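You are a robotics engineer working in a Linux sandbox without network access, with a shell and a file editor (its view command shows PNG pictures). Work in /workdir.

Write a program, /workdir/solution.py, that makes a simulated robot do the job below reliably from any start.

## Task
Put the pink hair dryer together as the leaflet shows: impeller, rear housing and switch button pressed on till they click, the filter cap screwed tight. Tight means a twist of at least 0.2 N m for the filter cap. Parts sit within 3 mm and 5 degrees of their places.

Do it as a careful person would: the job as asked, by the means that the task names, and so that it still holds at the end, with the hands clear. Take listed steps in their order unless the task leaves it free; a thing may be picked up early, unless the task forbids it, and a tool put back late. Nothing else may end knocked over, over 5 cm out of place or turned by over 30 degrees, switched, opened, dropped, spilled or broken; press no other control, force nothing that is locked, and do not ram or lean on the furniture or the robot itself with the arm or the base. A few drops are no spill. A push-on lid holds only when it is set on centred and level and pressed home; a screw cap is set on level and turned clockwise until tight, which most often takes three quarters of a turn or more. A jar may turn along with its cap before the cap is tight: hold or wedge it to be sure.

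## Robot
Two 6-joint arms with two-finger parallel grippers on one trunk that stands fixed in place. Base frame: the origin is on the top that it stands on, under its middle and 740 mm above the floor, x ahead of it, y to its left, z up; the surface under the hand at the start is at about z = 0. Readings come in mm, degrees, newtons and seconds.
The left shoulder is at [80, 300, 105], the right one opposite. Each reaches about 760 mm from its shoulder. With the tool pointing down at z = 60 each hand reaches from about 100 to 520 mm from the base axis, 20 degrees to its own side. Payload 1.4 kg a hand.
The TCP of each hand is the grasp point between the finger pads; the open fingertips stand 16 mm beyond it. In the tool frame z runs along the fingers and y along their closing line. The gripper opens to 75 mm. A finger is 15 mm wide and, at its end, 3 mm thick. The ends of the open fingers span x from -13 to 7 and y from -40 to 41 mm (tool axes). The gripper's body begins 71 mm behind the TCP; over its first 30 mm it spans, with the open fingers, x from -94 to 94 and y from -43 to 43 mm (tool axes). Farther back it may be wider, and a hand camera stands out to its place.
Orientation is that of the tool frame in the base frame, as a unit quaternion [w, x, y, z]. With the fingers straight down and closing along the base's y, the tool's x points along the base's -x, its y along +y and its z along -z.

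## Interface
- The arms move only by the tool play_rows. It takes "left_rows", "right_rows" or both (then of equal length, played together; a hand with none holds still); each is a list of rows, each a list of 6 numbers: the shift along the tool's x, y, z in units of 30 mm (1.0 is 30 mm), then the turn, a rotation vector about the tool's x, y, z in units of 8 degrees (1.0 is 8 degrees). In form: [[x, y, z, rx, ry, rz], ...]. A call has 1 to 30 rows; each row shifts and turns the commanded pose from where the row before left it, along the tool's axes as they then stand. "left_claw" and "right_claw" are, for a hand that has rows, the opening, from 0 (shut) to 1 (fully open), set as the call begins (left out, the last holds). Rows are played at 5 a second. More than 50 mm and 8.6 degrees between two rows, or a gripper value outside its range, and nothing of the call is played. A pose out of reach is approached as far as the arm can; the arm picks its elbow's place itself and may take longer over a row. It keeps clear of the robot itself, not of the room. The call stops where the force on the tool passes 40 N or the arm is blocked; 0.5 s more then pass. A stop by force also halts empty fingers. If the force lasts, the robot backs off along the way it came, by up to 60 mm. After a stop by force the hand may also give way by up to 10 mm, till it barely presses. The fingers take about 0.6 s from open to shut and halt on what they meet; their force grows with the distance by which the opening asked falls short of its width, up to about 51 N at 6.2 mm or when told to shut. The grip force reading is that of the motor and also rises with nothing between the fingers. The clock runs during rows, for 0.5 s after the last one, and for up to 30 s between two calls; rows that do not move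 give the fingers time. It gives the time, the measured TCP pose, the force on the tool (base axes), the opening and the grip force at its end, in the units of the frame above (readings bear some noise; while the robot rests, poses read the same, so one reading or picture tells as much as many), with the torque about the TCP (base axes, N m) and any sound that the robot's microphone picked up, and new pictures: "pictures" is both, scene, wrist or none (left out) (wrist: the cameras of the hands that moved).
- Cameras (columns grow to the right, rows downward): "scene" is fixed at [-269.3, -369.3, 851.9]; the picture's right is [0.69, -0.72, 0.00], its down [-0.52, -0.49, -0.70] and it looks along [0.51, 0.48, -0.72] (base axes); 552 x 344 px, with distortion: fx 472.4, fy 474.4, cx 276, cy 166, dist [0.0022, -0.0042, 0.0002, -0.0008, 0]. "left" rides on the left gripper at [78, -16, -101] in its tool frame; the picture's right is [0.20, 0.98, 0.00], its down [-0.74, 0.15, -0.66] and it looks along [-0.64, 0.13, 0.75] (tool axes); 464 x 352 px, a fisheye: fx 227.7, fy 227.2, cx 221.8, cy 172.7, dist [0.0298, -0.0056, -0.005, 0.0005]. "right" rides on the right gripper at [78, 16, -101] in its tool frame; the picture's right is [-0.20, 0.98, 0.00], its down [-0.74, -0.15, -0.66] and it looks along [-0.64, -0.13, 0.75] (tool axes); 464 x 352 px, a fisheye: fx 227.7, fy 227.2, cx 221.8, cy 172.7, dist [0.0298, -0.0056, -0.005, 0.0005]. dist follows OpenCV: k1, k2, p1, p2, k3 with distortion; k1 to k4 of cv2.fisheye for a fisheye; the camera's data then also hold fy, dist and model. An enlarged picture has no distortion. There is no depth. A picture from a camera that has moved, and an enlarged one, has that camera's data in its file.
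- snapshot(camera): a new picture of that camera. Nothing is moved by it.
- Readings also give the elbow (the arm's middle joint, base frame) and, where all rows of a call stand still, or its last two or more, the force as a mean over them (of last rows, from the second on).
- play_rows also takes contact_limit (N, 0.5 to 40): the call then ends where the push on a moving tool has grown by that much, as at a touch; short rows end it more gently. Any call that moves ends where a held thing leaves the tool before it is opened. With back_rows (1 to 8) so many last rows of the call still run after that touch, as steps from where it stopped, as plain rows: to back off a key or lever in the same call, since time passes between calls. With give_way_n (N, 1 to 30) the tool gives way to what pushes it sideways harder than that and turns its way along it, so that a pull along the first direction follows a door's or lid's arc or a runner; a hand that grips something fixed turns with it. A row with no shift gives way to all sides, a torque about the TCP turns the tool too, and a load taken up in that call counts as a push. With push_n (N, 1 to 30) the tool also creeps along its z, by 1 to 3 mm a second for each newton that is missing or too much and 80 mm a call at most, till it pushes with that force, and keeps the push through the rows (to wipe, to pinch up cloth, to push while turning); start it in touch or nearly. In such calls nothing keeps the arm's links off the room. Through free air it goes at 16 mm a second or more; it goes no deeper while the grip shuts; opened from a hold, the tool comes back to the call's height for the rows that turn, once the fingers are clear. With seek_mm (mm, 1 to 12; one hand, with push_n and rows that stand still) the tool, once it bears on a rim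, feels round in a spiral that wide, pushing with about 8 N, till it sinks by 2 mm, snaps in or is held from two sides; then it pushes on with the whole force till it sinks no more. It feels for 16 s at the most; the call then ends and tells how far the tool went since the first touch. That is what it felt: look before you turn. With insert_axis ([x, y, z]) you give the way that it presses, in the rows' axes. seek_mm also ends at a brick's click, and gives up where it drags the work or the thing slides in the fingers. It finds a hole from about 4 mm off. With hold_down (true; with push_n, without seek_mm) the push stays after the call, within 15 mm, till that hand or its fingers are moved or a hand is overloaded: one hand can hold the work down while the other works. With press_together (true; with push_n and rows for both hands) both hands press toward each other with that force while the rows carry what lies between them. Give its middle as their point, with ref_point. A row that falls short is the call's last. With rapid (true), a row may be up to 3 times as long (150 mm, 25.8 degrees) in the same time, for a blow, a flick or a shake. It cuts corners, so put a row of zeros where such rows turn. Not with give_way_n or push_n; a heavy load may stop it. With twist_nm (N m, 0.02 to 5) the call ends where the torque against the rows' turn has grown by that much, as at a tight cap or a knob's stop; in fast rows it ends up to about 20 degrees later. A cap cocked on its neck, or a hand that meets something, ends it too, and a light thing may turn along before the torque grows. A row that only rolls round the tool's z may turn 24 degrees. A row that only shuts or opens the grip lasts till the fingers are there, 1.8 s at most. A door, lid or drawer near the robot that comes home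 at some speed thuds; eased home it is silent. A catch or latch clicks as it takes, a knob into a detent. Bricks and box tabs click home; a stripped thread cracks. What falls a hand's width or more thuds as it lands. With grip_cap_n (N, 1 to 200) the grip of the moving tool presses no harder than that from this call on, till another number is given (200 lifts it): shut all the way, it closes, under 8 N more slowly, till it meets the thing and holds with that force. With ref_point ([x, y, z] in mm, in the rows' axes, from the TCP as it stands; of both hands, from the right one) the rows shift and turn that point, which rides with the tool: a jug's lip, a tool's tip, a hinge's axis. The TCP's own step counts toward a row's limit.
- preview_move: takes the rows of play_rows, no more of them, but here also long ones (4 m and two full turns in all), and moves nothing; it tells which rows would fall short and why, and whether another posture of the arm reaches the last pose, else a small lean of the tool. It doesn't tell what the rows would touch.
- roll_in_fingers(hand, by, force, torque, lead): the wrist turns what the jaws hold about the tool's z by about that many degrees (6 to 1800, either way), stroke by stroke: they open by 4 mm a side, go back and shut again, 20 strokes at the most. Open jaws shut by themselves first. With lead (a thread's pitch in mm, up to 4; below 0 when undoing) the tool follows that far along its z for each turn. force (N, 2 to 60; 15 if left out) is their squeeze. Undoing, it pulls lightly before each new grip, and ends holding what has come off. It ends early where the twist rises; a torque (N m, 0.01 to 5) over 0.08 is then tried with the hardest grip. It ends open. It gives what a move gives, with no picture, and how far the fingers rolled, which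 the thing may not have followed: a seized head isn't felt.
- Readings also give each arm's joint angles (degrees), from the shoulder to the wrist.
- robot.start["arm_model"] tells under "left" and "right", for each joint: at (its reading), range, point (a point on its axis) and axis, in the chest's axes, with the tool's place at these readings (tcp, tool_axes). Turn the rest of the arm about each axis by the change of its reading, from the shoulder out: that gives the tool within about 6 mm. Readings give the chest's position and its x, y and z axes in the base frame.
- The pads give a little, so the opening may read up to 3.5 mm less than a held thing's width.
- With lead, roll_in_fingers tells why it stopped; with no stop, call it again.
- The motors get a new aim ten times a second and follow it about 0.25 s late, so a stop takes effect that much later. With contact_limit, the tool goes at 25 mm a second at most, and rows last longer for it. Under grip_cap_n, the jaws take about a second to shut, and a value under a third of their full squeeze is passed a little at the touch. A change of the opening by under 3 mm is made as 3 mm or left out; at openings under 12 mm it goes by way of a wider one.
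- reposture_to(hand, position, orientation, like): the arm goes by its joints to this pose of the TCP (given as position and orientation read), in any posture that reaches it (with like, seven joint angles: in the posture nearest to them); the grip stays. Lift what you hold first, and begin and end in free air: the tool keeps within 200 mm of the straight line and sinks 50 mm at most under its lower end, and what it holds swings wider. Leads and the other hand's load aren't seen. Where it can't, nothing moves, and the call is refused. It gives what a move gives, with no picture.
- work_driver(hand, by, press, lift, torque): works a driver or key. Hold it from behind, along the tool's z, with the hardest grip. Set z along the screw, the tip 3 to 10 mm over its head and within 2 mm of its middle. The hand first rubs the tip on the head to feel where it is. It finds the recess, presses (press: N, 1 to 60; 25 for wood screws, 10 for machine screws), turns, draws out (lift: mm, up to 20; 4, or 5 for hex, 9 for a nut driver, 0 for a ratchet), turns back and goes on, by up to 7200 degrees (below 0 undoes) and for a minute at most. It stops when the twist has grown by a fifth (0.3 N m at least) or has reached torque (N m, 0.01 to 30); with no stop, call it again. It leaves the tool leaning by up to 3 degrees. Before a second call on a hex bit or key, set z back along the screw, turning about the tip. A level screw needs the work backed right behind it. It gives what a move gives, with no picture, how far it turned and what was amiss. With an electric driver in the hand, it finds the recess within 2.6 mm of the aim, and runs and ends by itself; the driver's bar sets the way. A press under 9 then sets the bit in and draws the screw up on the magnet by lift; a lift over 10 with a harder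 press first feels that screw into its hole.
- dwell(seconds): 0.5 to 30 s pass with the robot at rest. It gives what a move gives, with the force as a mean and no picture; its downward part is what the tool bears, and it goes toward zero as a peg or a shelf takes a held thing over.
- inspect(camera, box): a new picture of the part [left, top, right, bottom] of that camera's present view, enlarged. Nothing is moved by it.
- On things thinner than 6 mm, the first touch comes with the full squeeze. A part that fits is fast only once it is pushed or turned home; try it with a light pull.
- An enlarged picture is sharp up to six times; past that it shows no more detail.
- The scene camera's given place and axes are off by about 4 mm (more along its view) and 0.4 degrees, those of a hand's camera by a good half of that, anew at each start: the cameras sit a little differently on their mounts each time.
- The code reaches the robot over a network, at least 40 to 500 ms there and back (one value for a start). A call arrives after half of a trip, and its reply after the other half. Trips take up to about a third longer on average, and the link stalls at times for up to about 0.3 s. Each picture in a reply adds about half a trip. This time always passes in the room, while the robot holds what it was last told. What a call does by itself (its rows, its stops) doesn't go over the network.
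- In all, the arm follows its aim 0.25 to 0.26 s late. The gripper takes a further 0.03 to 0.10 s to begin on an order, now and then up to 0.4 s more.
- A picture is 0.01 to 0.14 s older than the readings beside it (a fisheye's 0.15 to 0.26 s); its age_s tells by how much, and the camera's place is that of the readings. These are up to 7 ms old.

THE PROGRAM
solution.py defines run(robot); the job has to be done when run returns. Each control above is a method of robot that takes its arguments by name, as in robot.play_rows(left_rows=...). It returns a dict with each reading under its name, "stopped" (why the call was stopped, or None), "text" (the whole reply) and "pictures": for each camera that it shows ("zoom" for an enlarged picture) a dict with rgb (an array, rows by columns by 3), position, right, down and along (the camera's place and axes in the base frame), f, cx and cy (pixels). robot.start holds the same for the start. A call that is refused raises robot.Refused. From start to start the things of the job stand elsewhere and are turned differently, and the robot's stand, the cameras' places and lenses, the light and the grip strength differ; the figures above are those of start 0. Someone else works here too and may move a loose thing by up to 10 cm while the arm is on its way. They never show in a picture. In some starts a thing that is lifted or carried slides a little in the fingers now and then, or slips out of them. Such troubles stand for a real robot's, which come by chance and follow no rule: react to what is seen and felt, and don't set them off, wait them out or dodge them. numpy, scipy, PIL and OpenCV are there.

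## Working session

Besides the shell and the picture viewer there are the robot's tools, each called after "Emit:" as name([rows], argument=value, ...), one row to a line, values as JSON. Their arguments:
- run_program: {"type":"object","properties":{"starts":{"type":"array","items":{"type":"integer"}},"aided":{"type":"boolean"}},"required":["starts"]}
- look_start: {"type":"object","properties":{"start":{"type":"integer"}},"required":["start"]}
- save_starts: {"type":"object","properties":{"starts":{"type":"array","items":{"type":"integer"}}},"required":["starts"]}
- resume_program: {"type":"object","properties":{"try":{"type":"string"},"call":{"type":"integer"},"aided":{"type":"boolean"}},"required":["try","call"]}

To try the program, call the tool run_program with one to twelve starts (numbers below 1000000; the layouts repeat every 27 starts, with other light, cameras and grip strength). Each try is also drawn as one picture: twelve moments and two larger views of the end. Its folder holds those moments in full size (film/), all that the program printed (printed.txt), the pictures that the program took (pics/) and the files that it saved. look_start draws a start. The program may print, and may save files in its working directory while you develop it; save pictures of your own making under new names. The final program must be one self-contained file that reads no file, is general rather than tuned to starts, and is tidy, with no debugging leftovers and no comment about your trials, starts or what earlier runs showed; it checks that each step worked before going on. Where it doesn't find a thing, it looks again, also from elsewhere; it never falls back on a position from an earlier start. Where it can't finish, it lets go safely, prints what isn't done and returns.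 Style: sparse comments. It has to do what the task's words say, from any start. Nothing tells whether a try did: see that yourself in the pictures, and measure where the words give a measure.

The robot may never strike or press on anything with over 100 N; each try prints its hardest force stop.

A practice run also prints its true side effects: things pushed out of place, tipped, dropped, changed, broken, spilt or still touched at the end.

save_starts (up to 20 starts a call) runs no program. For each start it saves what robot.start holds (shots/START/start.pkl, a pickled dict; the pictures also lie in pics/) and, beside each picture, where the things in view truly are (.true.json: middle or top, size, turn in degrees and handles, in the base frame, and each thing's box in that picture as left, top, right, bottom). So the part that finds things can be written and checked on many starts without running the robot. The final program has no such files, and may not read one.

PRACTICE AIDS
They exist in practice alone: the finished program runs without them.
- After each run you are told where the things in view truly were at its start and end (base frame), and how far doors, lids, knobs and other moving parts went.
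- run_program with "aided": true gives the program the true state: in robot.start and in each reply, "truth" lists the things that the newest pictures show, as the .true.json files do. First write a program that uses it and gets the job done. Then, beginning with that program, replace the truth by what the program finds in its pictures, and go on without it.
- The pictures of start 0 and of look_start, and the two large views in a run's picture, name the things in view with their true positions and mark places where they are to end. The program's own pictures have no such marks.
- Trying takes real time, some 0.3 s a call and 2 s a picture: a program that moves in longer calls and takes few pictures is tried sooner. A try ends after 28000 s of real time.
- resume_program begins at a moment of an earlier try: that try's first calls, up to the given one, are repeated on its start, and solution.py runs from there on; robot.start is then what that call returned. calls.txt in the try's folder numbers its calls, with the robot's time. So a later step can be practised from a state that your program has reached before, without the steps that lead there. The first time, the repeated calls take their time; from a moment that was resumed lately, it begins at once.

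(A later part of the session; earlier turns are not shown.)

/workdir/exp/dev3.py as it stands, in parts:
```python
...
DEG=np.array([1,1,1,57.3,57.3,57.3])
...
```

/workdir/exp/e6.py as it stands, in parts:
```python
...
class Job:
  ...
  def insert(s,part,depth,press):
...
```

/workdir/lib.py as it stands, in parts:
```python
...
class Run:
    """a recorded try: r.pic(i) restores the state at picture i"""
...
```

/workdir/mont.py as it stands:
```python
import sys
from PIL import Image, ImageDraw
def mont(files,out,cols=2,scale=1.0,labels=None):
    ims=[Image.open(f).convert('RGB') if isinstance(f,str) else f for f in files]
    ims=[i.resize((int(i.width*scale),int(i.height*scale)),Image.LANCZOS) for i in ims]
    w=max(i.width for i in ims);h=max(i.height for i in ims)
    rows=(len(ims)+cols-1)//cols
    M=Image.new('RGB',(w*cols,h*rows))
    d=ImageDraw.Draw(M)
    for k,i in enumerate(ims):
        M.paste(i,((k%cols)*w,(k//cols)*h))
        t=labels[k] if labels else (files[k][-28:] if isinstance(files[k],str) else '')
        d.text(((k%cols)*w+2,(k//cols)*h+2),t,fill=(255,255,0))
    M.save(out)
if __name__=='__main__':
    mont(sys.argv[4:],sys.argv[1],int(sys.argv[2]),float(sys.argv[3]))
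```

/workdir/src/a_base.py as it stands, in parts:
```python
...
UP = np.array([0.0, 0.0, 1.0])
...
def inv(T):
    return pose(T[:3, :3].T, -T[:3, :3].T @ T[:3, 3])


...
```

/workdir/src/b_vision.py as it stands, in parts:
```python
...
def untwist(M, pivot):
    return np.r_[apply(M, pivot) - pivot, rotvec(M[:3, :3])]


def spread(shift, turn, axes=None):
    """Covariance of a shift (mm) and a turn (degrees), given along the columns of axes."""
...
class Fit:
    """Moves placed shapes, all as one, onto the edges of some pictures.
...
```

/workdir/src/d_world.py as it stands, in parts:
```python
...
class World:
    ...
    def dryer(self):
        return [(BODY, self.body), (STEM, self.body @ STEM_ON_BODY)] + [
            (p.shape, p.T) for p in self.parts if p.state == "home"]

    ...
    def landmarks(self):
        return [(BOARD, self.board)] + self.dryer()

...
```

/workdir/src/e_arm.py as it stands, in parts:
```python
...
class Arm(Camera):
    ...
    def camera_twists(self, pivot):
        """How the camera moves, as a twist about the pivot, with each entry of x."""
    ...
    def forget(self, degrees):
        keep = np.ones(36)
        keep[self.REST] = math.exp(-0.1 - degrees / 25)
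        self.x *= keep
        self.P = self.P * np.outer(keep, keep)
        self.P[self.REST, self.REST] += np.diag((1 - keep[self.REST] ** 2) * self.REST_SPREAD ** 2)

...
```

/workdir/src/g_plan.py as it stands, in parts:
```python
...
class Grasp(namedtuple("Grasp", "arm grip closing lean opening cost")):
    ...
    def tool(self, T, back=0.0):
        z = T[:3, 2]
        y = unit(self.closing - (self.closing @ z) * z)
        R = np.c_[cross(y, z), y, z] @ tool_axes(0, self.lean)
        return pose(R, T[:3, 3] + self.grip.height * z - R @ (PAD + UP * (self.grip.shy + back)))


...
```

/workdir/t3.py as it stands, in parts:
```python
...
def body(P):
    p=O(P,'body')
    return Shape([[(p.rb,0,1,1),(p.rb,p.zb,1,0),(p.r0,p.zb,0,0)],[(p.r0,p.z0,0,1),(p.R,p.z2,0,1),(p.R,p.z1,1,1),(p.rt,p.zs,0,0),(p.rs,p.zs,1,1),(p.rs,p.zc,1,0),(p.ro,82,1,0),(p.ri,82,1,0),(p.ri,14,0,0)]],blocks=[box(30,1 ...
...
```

```bash
cd /workdir && cat > /tmp/q.py <<'E'
import sys; sys.path.insert(0,'/workdir')
from lib import *
r=Run(22,25)
for i in (226,227,228):
    pic=r.pic(i); w=r.w; point=w.body[:3,3]+UP*100
    for sh,tu in ((3,0.5),(6,0.7),(10,0.7),(10,1.5)):
        f=Fit([pic],w.dryer()+[(w.parts[6].shape,w.parts[6].T)],point,spread(sh,tu)); print(i,sh,tu,round(f.score,2),untwist(f.M,point)*DEG)
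pic=r.pic(225,False); a=w.arms[1]; pivot=a.tool[:3,3]
P=[st for c,st in r.points if c==434][0]['arms'][1]['P']; a.P=P; a.forget(60); J=a.camera_twists(pivot); C=J@a.P@J.T; print(np.sqrt(np.diag(C))*DEG)
for k in (1.5,3,6,12):
    f=Fit([pic],w.landmarks(),pivot,C*k+spread(0.3,0.05)); print(k,round(f.score,2),untwist(inv(f.M),pivot)*DEG)
for k in (1.5,3,6):
    f=Fit([pic],w.landmarks(),pivot,C*k+spread(2,0.4)); print(k,round(f.score,2),untwist(inv(f.M),pivot)*DEG)
E
python /tmp/q.py; grep -h "sight right" runs/022_start25/log.txt | cut -c1-100 | head -12
```

```text
226 3 0.5 0.5 [  0.19  -3.16 -10.29   0.15   0.27  -0.01]
226 6 0.7 0.5 [  0.21  -3.26 -10.35   0.14   0.3    0.04]
226 10 0.7 0.5 [  0.21  -3.28 -10.36   0.14   0.3    0.05]
226 10 1.5 0.51 [  0.23  -3.34 -10.41   0.23   0.35   0.71]
227 3 0.5 0.5 [ -0.53  -2.52 -11.45  -0.14   0.43  -0.02]
227 6 0.7 0.5 [ -0.47  -2.77 -11.6   -0.28   0.53  -0.04]
227 10 0.7 0.5 [ -0.46  -2.79 -11.61  -0.29   0.54  -0.04]
227 10 1.5 0.5 [ -0.44  -2.89 -11.67  -0.42   0.56  -0.17]
228 3 0.5 0.35 [-0.16 -0.35 -9.94 -0.33 -0.46  0.  ]
228 6 0.7 0.52 [  0.19  -3.3  -13.51  -0.15   0.63  -0.02]
228 10 0.7 0.53 [  0.19  -3.32 -13.53  -0.17   0.65  -0.02]
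228 10 1.5 0.53 [  0.22  -3.37 -13.56  -0.19   0.68  -0.11]
[4.3  3.52 4.85 0.51 0.7  0.42]
1.5 0.51 [13.28 -4.52 -2.36  0.39 -0.33 -0.77]
3 0.52 [13.46 -4.45 -2.39  0.4  -0.32 -0.74]
6 0.64 [14.29 -3.4   9.49  0.04 -0.53 -0.46]
12 0.65 [14.77 -3.24  9.5   0.03 -0.51 -0.16]
1.5 0.51 [13.3  -4.31 -2.45  0.42 -0.31 -0.78]
3 0.64 [14.26 -3.36  9.48  0.05 -0.53 -0.45]
6 0.65 [14.52 -3.31  9.51  0.04 -0.52 -0.3 ]
c17 p9    sight right 0.65 156.46 4.39 [-13.7 -7.59 -4.18 1.92 3.99 -1.61]
c19 p10    sight right 0.59 158.18 1.00 [-0.84 -0.26 0.81 -0.34 -0.19 0.22]
c21 p11    sight right 0.52 121.45 1.71 [0.73 -1.81 -1.61 -0.44 0.05 -0.09]
c23 p12    sight right 0.43 130.48 10.48 [-3.57 4.48 1.21 0.35 0.61 0.64]
c360 p185    sight right 0.88 20.28 4.45 [4.59 -2.20 1.22 -0.48 -0.51 0.14]
c365 p189    sight right 0.54 160.41 11.10 [-5.86 -1.43 -0.14 0.54 1.30 0.21]
c369 p193    sight right 0.54 157.30 0.73 [-1.09 -0.27 -0.28 0.06 0.09 -0.07]
c377 p200    sight right 0.65 179.61 3.42 [-2.69 3.10 -0.62 0.35 0.12 -0.14]
c397 p210    sight right 0.53 160.60 1.61 [-1.88 0.06 -0.57 0.05 0.30 0.30]
c440 p225    sight right 0.51 171.03 9.82 [13.3 -4.58 -2.34 0.38 -0.34 -0.77]
c475 p230    sight right 0.46 137.85 5.23 [-2.86 0.97 0.09 0.26 0.41 0.65]
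c688 p303    sight right 0.46 123.91 3.99 [2.01 -1.07 -0.71 0.26 -0.41 -0.47]
```

```bash
cd /workdir && wc -l src/*.py && cat build.sh
```

```text
   155 src/a_base.py
   312 src/b_vision.py
   182 src/c_models.py
   164 src/d_world.py
   505 src/e_arm.py
   188 src/f_find.py
   212 src/g_plan.py
   147 src/h_search.py
   422 src/i_work.py
    72 src/z_job.py
  2359 total
#!/bin/bash
# build.sh final -> the real program;  build.sh [extra.py ...] -> with the development harness
cd /workdir
if [ "$1" = final ]; then cat src/*.py | grep -v '#dbg$' > solution.py; else cat src/*.py exp/dev3.py "$@" > solution.py; fi
python -m py_compile solution.py && wc -l solution.py; python -m pyflakes solution.py 2>/dev/null | head
```

```bash
cd /workdir && cat src/e_arm.py
```

```text
# ---------------------------------------------------------------- cameras and arms

class Trouble(Exception):
    pass


def halo(point, radius, eye):
    """A ring of points round a point, facing the eye."""
    d = unit(point - eye)
    u = unit(cross(d, UP))
    a = np.arange(12)[:, None] * math.pi / 6
    return point + radius * (np.cos(a) * u + np.sin(a) * cross(d, u))


class Camera:
    """The fixed camera; the arms inherit its ways of taking pictures."""

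    def __init__(self, robot, name, world):
        self.robot, self.name, self.world = robot, name, world
        self.lens = robot.start["pictures"][name]
        self.size = np.array(self.lens["rgb"].shape[1::-1])
        self.fixed = Picture(self.lens).read
        self.tan, self.tan_count = vec(5.0, 0.22, -0.43), 0

    @property
    def camera(self):
        return self.fixed

    def blockers(self, own_hand=True):
        arms = self.world.arms
        balls = np.vstack([a.balls(a.q) for a in arms if a is not self] + [STAND_BALLS])
        hands = [(hand_shape(round(a.width)), a.tool) for a in arms if own_hand or a is not self]
        return self.world.blockers() + hands + [(Balls(balls[balls[:, 3] > 17] * (1, 1, 1, 0.85)), np.eye(4))]

    def pixels(self, P):
        X = apply(inv(self.camera), P)
        r = np.hypot(X[:, 0], X[:, 1]) + 1e-9
        if self.lens.get("model") == "fisheye":
            t = np.arctan2(r, X[:, 2])
            scale = t * (1 + sum(k * t ** (2 * i + 2) for i, k in enumerate(self.lens["dist"]))) / r
        else:
            scale = 1 / np.maximum(X[:, 2], 1)
        return vec(self.lens["cx"], self.lens["cy"]) + self.lens["f"] * scale[:, None] * X[:, :2]

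    def view_of(self, point, radius, skip=()):
        """The share of a ball that is in plain view."""
        eye = self.camera[:3, 3]
        P = np.vstack([halo(point, 0.7 * radius, eye), point])
        P[:, 2] = np.maximum(P[:, 2], min(point[2], BOARD_TOP + 2))
        px = self.pixels(P)
        blockers = [b for b in self.blockers() if b[0] not in skip]
        return float((((px > 0) & (px < self.size)).all(1) & unblocked(P, eye, blockers)).mean())

    def learn_colour(self, pic):
        P = apply(self.world.board, np.c_[np.mgrid[-260:261:20, -150:151:20].reshape(2, -1).T, np.full(432, BOARD_TOP + 1)])
        uv, X = pic.project(P)
        seen = pic.inside(uv) & (X[:, 2] > 20) & unblocked(P, pic.eye, pic.blockers)
        if seen.sum() > max(25, self.tan_count):
            self.tan, self.tan_count = np.median(lookup(pic.tones(1.6), uv[seen, None])[:, 0], 0), seen.sum()

    def place_picture(self, pic):
        pic.T, pic.blockers, pic.source = self.camera, self.blockers(), self
        return pic

    def picture(self, box):
        pic = Picture(self.robot.inspect(camera=self.name, box=[int(round(v)) for v in box])["pictures"]["zoom"])
        self.read_pose(pic.read)
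        return keep(self.place_picture(pic))  #dbg
        return self.place_picture(pic)

    def read_pose(self, T):
        """The fixed camera has nothing to learn from the pose given with a picture."""

    def shift_by(self, M):
        self.fixed = M @ self.fixed

    def focus(self, point, radius, placed, depth_doubt=1.5):
        """A picture of a place, with the camera's pose corrected by the known things there if they show."""
        pic = self.zoom(point, radius)
        for scale, need in ((1, 0.38), (16, 0.48)):
            fit = Fit([pic], placed, point, scale * spread([1.5, 1.5, depth_doubt], 0.35, swing(UP, point - pic.eye)))
            note("   focus", self.name, fit.score, fit.count, untwist(fit.M, point) * DEG)  #dbg
            if fit.score > need and fit.count > 15:
                self.shift_by(inv(fit.M))
                break
        return self.place_picture(pic)

    def zoom(self, point, radius):
        px = self.pixels(halo(point, radius, self.camera[:3, 3]))
        low = np.clip(px.min(0), 0, self.size - 30)
        return self.picture(np.r_[low, np.clip(px.max(0), low + 30, self.size)])


def joint_twists(points, axes, pivot):
    """Shift of the pivot and turn of the tool for one degree of each joint, as columns."""
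    return np.radians(np.c_[np.cross(axes, pivot - points), axes].T)


def gravity_torques(T, points, axes):
    centres = np.array([(points[1] + points[2]) / 2, (points[2] + points[3]) / 2, points[4],
                        apply(T, vec(-44, 0, -165)), apply(T, vec(-40, 0, -85))])
    masses = np.triu(np.tile(vec(1.4, 1.0, 0.45, 0.4, 0.7), (6, 1)), -1)
    arm = masses @ centres - masses.sum(1)[:, None] * points
    return 9.81e-3 * (arm[:, 0] * axes[:, 1] - arm[:, 1] * axes[:, 0])


class Arm(Camera):
    """One arm. Its readings differ from where it truly is by joint offsets, sag, backlash, the place of
    its base and of its camera, and a rest that changes as it moves: x holds them all, P their covariance."""

    OFFSET, SAG, LASH, REST, BASE, MOUNT = (slice(6 * i, 6 * i + 6) for i in range(6))
    REST_SPREAD = vec(0.12, 0.15, 0.15, 0.25, 0.3, 0.3)
    STIFFNESS = vec(80, 80, 80, 10, 10, 10) / 1.17
    SHOULDER = np.eye(6)[1]
    WIDE = [40, 0, 420, 200]
    DRAWN_IN = [vec(back, elbow, 84, 90, 0) for back, elbow in ((-40, 88), (-25, 78), (-10, 66), (5, 55))]

    def __init__(self, robot, side, world):
        super().__init__(robot, side, world)
        self.side, self.sign = side, 1 if side == "left" else -1
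        self.root = vec(60, 300 * self.sign, 105)
        self.x, self.way = np.zeros(36), np.zeros(6)
        self.x[self.SAG] = 0, 0.03, 0.25, 0.25, 1.0, 0.5
        self.x[self.LASH] = -0.17, -0.04, -0.03, -0.02, -0.11, -0.08
        self.P = np.diag(np.r_[[2.5] * 6, 0.01, 0.06, 0.1, 0.3, 0.5, 0.5, [0.02] * 6, self.REST_SPREAD,
                               5, 5, 2, np.radians([0.2, 0.2, 0.7]), [2] * 3, np.radians([0.3] * 3)] ** 2)
        self.band = vec(0.4, 0.9, 1.05, 1.0, 0.7, 0.65)
        self.take(robot.start)
        self.aim, self.doubt = self.q.copy(), np.full(6, 0.3)
        self.mount = self.given_mount = inv(forward(self.sign, self.q)[0]) @ self.fixed
        self.local, self.held, self.in_hand, self.parks, self.retreat = np.eye(4), None, None, [self.q.copy()], []
        world.arms.append(self)

    @property
    def other(self):
        return next(a for a in self.world.arms if a is not self)

    def take(self, reply):
        q = np.delete(reply[self.side + "_joint angles"], 2)
        T, points, axes = forward(self.sign, q)
        J = joint_twists(points, axes, T[:3, 3])[:3]
        q += J.T @ np.linalg.solve(J @ J.T + 6 * np.eye(3), reply[self.side + "_position"] - T[:3, 3])
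        self.q, self.reply = q, reply
        self.width = reply[self.side + "_width"]
        self.world.heard += str(reply.get("heard") or "")
        self.force = np.array(reply.get(self.side + "_mean force", reply[self.side + "_force"]))

    def read_pose(self, T):
        q = inverse(self.sign, T @ inv(self.given_mount))
        if q is not None and np.abs(q - self.q).max() < 3:
            self.q = q
            self.note_held()

    # where the arm truly is

    @property
    def play(self):
        """The side of its backlash that each joint is on."""
        return np.clip((self.aim - self.q) / (0.5 * self.band), -1, 1)

    def bend(self, q, play):
        x = self.x
        return x[self.OFFSET] + x[self.SAG] * gravity_torques(*forward(self.sign, q)) + x[self.LASH] * play + x[self.REST]

    @property
    def base(self):
        return self.local @ twist(self.x[self.BASE], self.root)

    def tool_at(self, q, play):
        return self.base @ forward(self.sign, q + self.bend(q, play))[0]

    @property
    def tool(self):
        return self.tool_at(self.q, self.play)

    @property
    def eye_in_hand(self):
        return twist(self.x[self.MOUNT], self.mount[:3, 3]) @ self.mount

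    @property
    def camera(self):
        return self.tool @ self.eye_in_hand

    def joints_for(self, T, play=0.0):
        """The readings at which the tool truly has this pose, or None."""
        true = inverse(self.sign, inv(self.base) @ T)
        return None if true is None else true - self.bend(true - self.x[self.OFFSET], play)

    def camera_twists(self, pivot):
        """How the camera moves, as a twist about the pivot, with each entry of x."""
        T, points, axes = forward(self.sign, self.q + self.bend(self.q, self.play))
        J = joint_twists(points, axes, pivot)
        base = joint_twists(np.tile(self.root, (3, 1)), np.eye(3), pivot)
        mount = joint_twists(np.tile(apply(T, self.mount[:3, 3]), (3, 1)), T[:3, :3].T, pivot)
        return np.c_[J, J * gravity_torques(T, points, axes), J * self.play, J,
                     np.eye(6)[:, :3], np.degrees(base), np.r_[T[:3, :3], np.zeros((3, 3))], np.degrees(mount)]

    def forget(self, degrees):
        keep = np.ones(36)
        keep[self.REST] = math.exp(-0.1 - degrees / 25)
        self.x *= keep
        self.P = self.P * np.outer(keep, keep)
        self.P[self.REST, self.REST] += np.diag((1 - keep[self.REST] ** 2) * self.REST_SPREAD ** 2)

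    def register(self, pic):
        """Corrects x, and the picture's pose, from the board and the dryer; tells whether it could."""
        pivot = self.tool[:3, 3]
        J = self.camera_twists(pivot)
        C = J @ self.P @ J.T + spread(0.05, 0.01)
        prior, placed = C * 1.5 + spread(0.3, 0.05), self.world.landmarks()
        fit = Fit([pic], placed, pivot, prior)
        if np.trace(C[3:, 3:]) > math.radians(1.5) ** 2:
            other = Fit([pic], placed, pivot, prior, rough_motion(pic, self.world.board, pivot, prior), (0.3, 0.15))
            fit = max(fit, other, key=lambda f: f.score)
        d = untwist(inv(fit.M), pivot)
        note("   sight", self.name, fit.score, fit.count, d @ np.linalg.solve(C + spread(1.0, 0.2), d), d * DEG)  #dbg
        if fit.score < 0.45 or fit.count < 25 or d @ np.linalg.solve(C + spread(1.0, 0.2), d) > 40:
            return False
        gain = self.P @ J.T @ np.linalg.inv(C)
        wanted = inv(fit.M) @ self.camera
        for _ in range(3):
            self.x += gain @ untwist(wanted @ inv(self.camera), pivot)
        keep = np.eye(36) - gain @ J
        P = keep @ self.P @ keep.T + gain @ np.linalg.inv(np.linalg.inv(C) + fit.H) @ gain.T
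        self.P = (P + P.T) / 2
        self.note_held()
        self.learn_colour(self.place_picture(pic))
        return True

    def shift_by(self, M):
        self.local = M @ self.local
        self.note_held()

    def find_fingers(self):
        """Corrects the camera's place on the hand."""
        pic = self.zoom(self.tool[:3, 3], 52)
        pic.blockers = []
        fit = Fit([pic], [(finger_outline(self.width), self.tool)], pic.eye, spread(2.5, 0.25), spacing=4.0)
        note("   fingers", self.name, fit.score, untwist(inv(self.tool) @ fit.M @ self.tool, np.zeros(3)) * DEG)  #dbg
        if fit.score > 0.7:
            self.mount = inv(fit.M @ self.tool) @ self.camera
            self.x[self.MOUNT] = self.P[self.MOUNT] = self.P[:, self.MOUNT] = 0
            self.P[self.MOUNT, self.MOUNT] = spread(0.3, 0.15)
        return fit.score > 0.7

    def hold(self, part, T):
        self.held, self.in_hand = part, inv(self.camera) @ T
        part.T, part.state = T, "held"

    def grip(self):
        """Where along its axis the held part is gripped, and how the fingers lean against that axis."""
        part, tool = self.held, self.tool
        axis = tool[:3, :3].T @ part.T[:3, 2]
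        return Grip(apply(inv(part.T) @ tool, PAD)[2], self.width + 1), round(math.degrees(math.atan2(-axis[0], -axis[2])))

    def note_held(self):
        if self.held:
            self.held.T = self.camera @ self.in_hand

    # pictures

    def azimuth(self, point):
        return math.degrees(math.atan2(point[1] - self.root[1], point[0] - self.root[0]))

    def viewpoint(self, point, distance, skip=(), across=None):
        """Readings at which the camera has a free view of a point, if asked from across some line of sight; or None."""
        things, mount, found = self.world.obstacles(self), self.eye_in_hand, []
        blockers = [b for b in self.blockers(own_hand=False) if b[0] not in skip]
        for lean, turn, far in itertools.product((-20, -5, 10, 25, 40, 55), range(-60, 61, 15), (0.6, 0.8, 1, 1.3, 1.7)):
            R = tool_axes(self.azimuth(point) + turn, lean)
            ray = R @ mount[:3, :3] @ unit(vec(0, -0.4, 1))
            eye = point - far * distance * ray
            q = self.joints_for(pose(R, eye - R @ mount[:3, 3]))
            along = 0 if across is None else abs(ray @ across)
            if slack(q) > 4 and along < 0.8:
                found.append((abs(lean - 25) / 30 + abs(turn) / 60 + 2 * abs(math.log(far)) + 2 * along ** 2, q, eye))
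        for _, q, eye in sorted(found, key=lambda f: f[0]):
            ahead = halo(point + 25 * unit(eye - point), 12, eye)
            if unblocked(ahead, eye, blockers).all() and things.clearance(self.balls(q)) > 30 and self.route(q):
                return q
        return None

    def sight(self):
        """A wide picture, by which the arm also learns where it is; None if it could not."""
        self.shift_by(inv(self.local))
        pic = self.picture(self.WIDE)
        return pic if self.register(pic) else None

    # room

    def balls(self, q, width=None, coarse=False, load=True):
        T, (_, shoulder, elbow, wrist, knuckle, _), axes = forward(self.sign, q + self.bend(q, 0.0))
        hand = hand_balls(round(self.width if width is None else width), self.sign)
        heel = elbow + 55 * unit(cross(wrist - elbow, axes[1]))
        links = [(*(a + s * (b - a)), 46 + 12 * s * s) for a, b in ((shoulder, elbow), (wrist, heel)) for s in (0.2, 0.4, 0.6, 0.8, 1)]
        links += [(*wrist, 48), (*knuckle, 46), (*(knuckle + 62 * self.sign * axes[4]), 42)]
        if coarse:
            hand = np.vstack([hand[-18:], [(-10, 0, -15, 50)]])
        else:
            links = links[2:]
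        out = [moved_balls(T, hand), links]
        if self.held and load:
            out.append(np.pad(apply(T @ self.eye_in_hand @ self.in_hand, self.held.corners), ((0, 0), (0, 1))))
        return moved_balls(self.base, np.vstack(out))

    def route(self, goal):
        """Joint poses to pass on the way to the goal, clear of all that is known; none if there is no way."""
        things = self.world.obstacles(self)
        start = self.q
        ends = [things.clearance(self.balls(q)) for q in (start, goal)]

        def clear(stops, margin):
            path = [q for a, b in zip(stops, stops[1:]) for q in joint_line(self.sign, a, b, 18, 5)]
            tips = [forward(self.sign, q)[0][:3, 3] for q in [start] + path]
            for q, tip in zip(path, tips[1:]):
                need = min(end - 2 + margin * norm(tip - near) / 220 for end, near in zip(ends, (tips[0], tips[-1])))
                if things.clearance(self.balls(q)) < min(margin, need):
                    return False
            return True

        def raised(q, by, back=0):
            T = forward(self.sign, q)[0]
            up = inverse(self.sign, shifted(T, UP * by - back * T[:3, 2]))
            return up if slack(up) > 3 else within_limits(q - by / 60 * vec(0, 6, 5, 0, 0, 0))

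        middle = (start + goal) / 2
        vias = [[]] + [v for by in ((40, 0), (90, 0), (40, 70), (160, 0), (100, 100)) for v in (
            [raised(middle, *by)], [raised(start, *by)], [raised(goal, *by)], [raised(start, *by), raised(goal, *by)])]
        for posture, by in itertools.product(self.DRAWN_IN, (0, 40, 100)):
            vias.append([raised(start, by), np.r_[start[0], posture], np.r_[goal[0], posture], raised(goal, by)])
        for margin, via in itertools.product((22, 9), vias):
            if clear([start] + via + [goal], margin):
                return via + [goal]
        return []

    # motion

    def send(self, aims, **options):
        """Plays rows that take the commanded pose through these joint angles; tells why it stopped, if so."""
        aims = [np.clip(q, *LIMITS.T) for q in aims]
        poses = [forward(self.sign, q)[0] for q in [self.aim] + aims]
        rows = []
        for A, B in zip(poses, poses[1:]):
            far, turn = gap(A, B)
            n = max(1, math.ceil(max(far / 45, turn / 8)))
            for i in range(n):
                D = inv(blend(A, B, i / n)) @ blend(A, B, (i + 1) / n)
                rows.append([float(v) for v in np.r_[D[:3, 3] / 30, np.degrees(rotvec(D[:3, :3])) / 8]])
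        before = self.q
        size = math.ceil(len(rows) / math.ceil(len(rows) / 30))
        self.aim, stopped = aims[-1], None
        for i in range(0, len(rows), size):
            self.take(self.robot.play_rows(**{self.side + "_rows": rows[i:i + size]}, **options))
            stopped = self.reply["stopped"] or next((s for s in self.reply["text"].splitlines() if "out of reach" in s), None)
            if stopped:
                self.aim, self.doubt = self.q.copy(), np.full(6, 1.0)
                break
        self.forget(np.abs(self.q - before).max())
        self.note_held()
        return stopped

    def follow(self, path, rest=1, push=0.0, free=True, **options):
        """Leads the readings along a path: each joint's command runs ahead of it by its friction."""
        ref, way, lead, aims = self.q.copy(), self.way.copy(), 0.5 * self.way * self.band, []
        start = self.q
        for q in path:
            go = np.abs(q - ref) > 0.05
            way, ref = np.where(go, np.sign(q - ref), way), np.where(go, q, ref)
            lead = np.where(go, way * self.band, lead)
            aims.append(ref + lead + push)
        stopped = self.send(aims + aims[-1:] * rest, **options)
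        driven = np.abs(lead) > 0.9 * self.band
        if not stopped:
            self.way = way
            if free:
                short = np.where(driven, ref - self.q, 0)
                self.doubt += 0.001 + 0.0004 * np.abs(self.q - start).max() + 0.3 * (np.abs(short) > self.band)
                if np.abs(short).max() > 0.9: note("    short", short, self.band)  #dbg
                gain = np.where(driven, self.doubt / (self.doubt + 0.06), 0)
                self.aim = self.aim - gain * short
                self.band = np.clip(self.band + np.clip(0.12 * (1 - gain) * short * way, -0.06, 0.06), 0.2, 2.0)
                self.doubt *= 1 - gain
        return stopped

    def must(self, stopped):
        if stopped:
            raise Trouble("the %s arm stopped: %s" % (self.side, stopped))

    def travel(self, goal, **options):
        stops = [self.q] + (self.route(goal) if slack(goal) > 0 else [])
        if len(stops) < 2:
            raise Trouble("no free way for the %s arm" % self.side)
        path = [q for a, b in zip(stops, stops[1:]) for q in joint_line(self.sign, a, b, 28, 6.5)]
        path = [self.q + 0.35 * (path[0] - self.q)] + path[:-1] + [goal + 0.3 * (([self.q] + path)[-2] - goal), goal]
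        self.must(self.follow(path, **options))

    def drawn_in(self, turn, postures=DRAWN_IN):
        """The first of some postures that has room at this turn of the base, or else the one with the most."""
        things = self.world.obstacles()
        return max((np.r_[turn + more, p] for more in (0, -12, 12) for p in postures),
                   key=lambda q: min(25.0, things.clearance(self.balls(q))))

    def choose_parks(self):
        """Postures to wait in: facing the dryer, and turned more and more away from the other arm."""
        things, facing = self.world.obstacles(), -self.sign * self.azimuth(self.world.body[:3, 3])
        first, *others = (self.drawn_in(facing - turn) for turn in (0, 25, 50))
        self.parks = [first] + [q for q in others if q[0] > -20 and things.clearance(self.balls(q)) > 20]

    def rest(self, *others_postures):
        """Draws the arm in, out of the way of where the other arm is going."""
        def room(q):
            return min([60.0] + [ball_gap(self.balls(q, coarse=True), self.other.balls(p)) for p in others_postures if p is not None])

        park = max(self.parks, key=room)
        if np.abs(self.q - park).max() > 3:
            self.travel(park)
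            self.sight()

    def reach(self, T, **options):
        """Travels to a pose of the tool, once the other arm has made room."""
        goal = self.joints_for(T)
        self.other.rest(self.q, goal)
        self.travel(goal, **options)

    def straight(self, T, step=8.0):
        """The readings along a straight line to a true pose."""
        A = self.tool
        far, turn = gap(A, T)
        n = max(1, math.ceil(max(far / step, turn / (0.4 * step))))
        goal = self.joints_for(T)
        way = 0.0 if goal is None else np.where(np.abs(goal - self.q) > 0.3, np.sign(goal - self.q), self.play)
        path = [self.joints_for(blend(A, T, (i + 1) / n), way) for i in range(n)]
        if min(slack(q, elbow=4) for q in path) < -2:
            raise Trouble("out of the %s arm's reach" % self.side)
        return path

    def move(self, T, step=8.0, **options):
        self.must(self.follow(self.straight(T, step), **options))

    def levers(self, point):
        """How a point that rides with the tool shifts with one degree of each joint, as columns."""
        _, points, axes = forward(self.sign, self.q + self.bend(self.q, self.play))
        return joint_twists(apply(self.base, points), axes, point)

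    def arrive(self, T, tolerance, point=None):
        """Nudges the tool till it, or a point that rides with it, is within a tolerance of where it should be.
        Shoulder and elbow stick and jump, so the last millimetres are left to the base and the wrist."""
        ride = PAD if point is None else apply(inv(self.tool), point)
        urge, weights = np.zeros(6), vec(1, 1, 0.4)
        for _ in range(7):
            here, before = apply(self.tool, ride), self.q
            miss = apply(T, ride) - here
            note("    miss", miss, gap(self.tool, T)[1], urge[[0, 3]])  #dbg
            if abs(miss[2]) > 1.8 or norm(miss) > 4 or gap(self.tool, T)[1] > 1.3:
                self.move(T)
                continue
            J = self.levers(here)[:3] * weights[:, None] * (1, 0, 0, 1, 0, 0)
            step = np.linalg.solve(J.T @ J + 0.5 * np.eye(6), J.T @ (weights * miss))
            way = np.sign(step) * (np.abs(step) * np.linalg.norm(J, axis=0) > 0.7 * tolerance)
            if not way.any():
                if point is None or (np.abs(self.aim - self.q) < 0.75 * self.band).all():
                    break
                self.must(self.follow([before], rest=0, free=False))        # or a joint may yet slip on
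                continue
            step = np.abs(step + self.x[self.LASH] * (self.play - way))
            urge *= way == self.way
            self.must(self.follow([before + way * np.maximum(step, 0.06)], push=way * urge, free=False))
            urge = np.where(np.abs(self.q - before) < 0.5 * step, urge + 0.2 * self.band, 0)

    def lift(self, by):
        """Raises the tool, at a slant toward the base if the arm is stretched."""
        inward = unit((self.root - self.tool[:3, 3]) * (1, 1, 0))
        goals = [shifted(self.tool, by * (UP + slant * inward)) for slant in (0, 0.3, 0.7)]
        self.move(next((T for T in goals if slack(self.joints_for(T), elbow=8) > -1), goals[-1]), step=6, free=False)

    def back_off(self):
        while self.retreat:
            self.move(self.retreat.pop(), step=6, free=False)

    def lead_for(self, force, point, torque=np.zeros(3)):
        """How far the joints' commands must run ahead to push with a force (N) at a point, and a torque (N m)."""
        torques = np.degrees(np.r_[force / 1000, torque] @ self.levers(point))
        return np.degrees(torques / self.STIFFNESS)

    def jaws(self, width):
        return {self.side + "_claw": float(min(1.0, width / 75))}

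    def claw(self, width, force=None, rows=4):
        self.send([self.aim] * rows, **self.jaws(width), **({"grip_cap_n": float(force)} if force else {}))

    def let_go(self, opening):
        self.held = None
        self.claw(opening, rows=6)


def within_limits(q, margin=4.0):
    return np.clip(q, LIMITS[:, 0] + margin + 26 * (np.arange(6) == 2), LIMITS[:, 1] - margin)


def joint_line(sign, a, b, step, turn):
    far, angle_ = gap(forward(sign, a)[0], forward(sign, b)[0])
    n = max(1, math.ceil(max(far / step, angle_ / turn, np.abs(b - a).max() / turn)))
    return [a + (b - a) * (i + 1) / n for i in range(n)]
```

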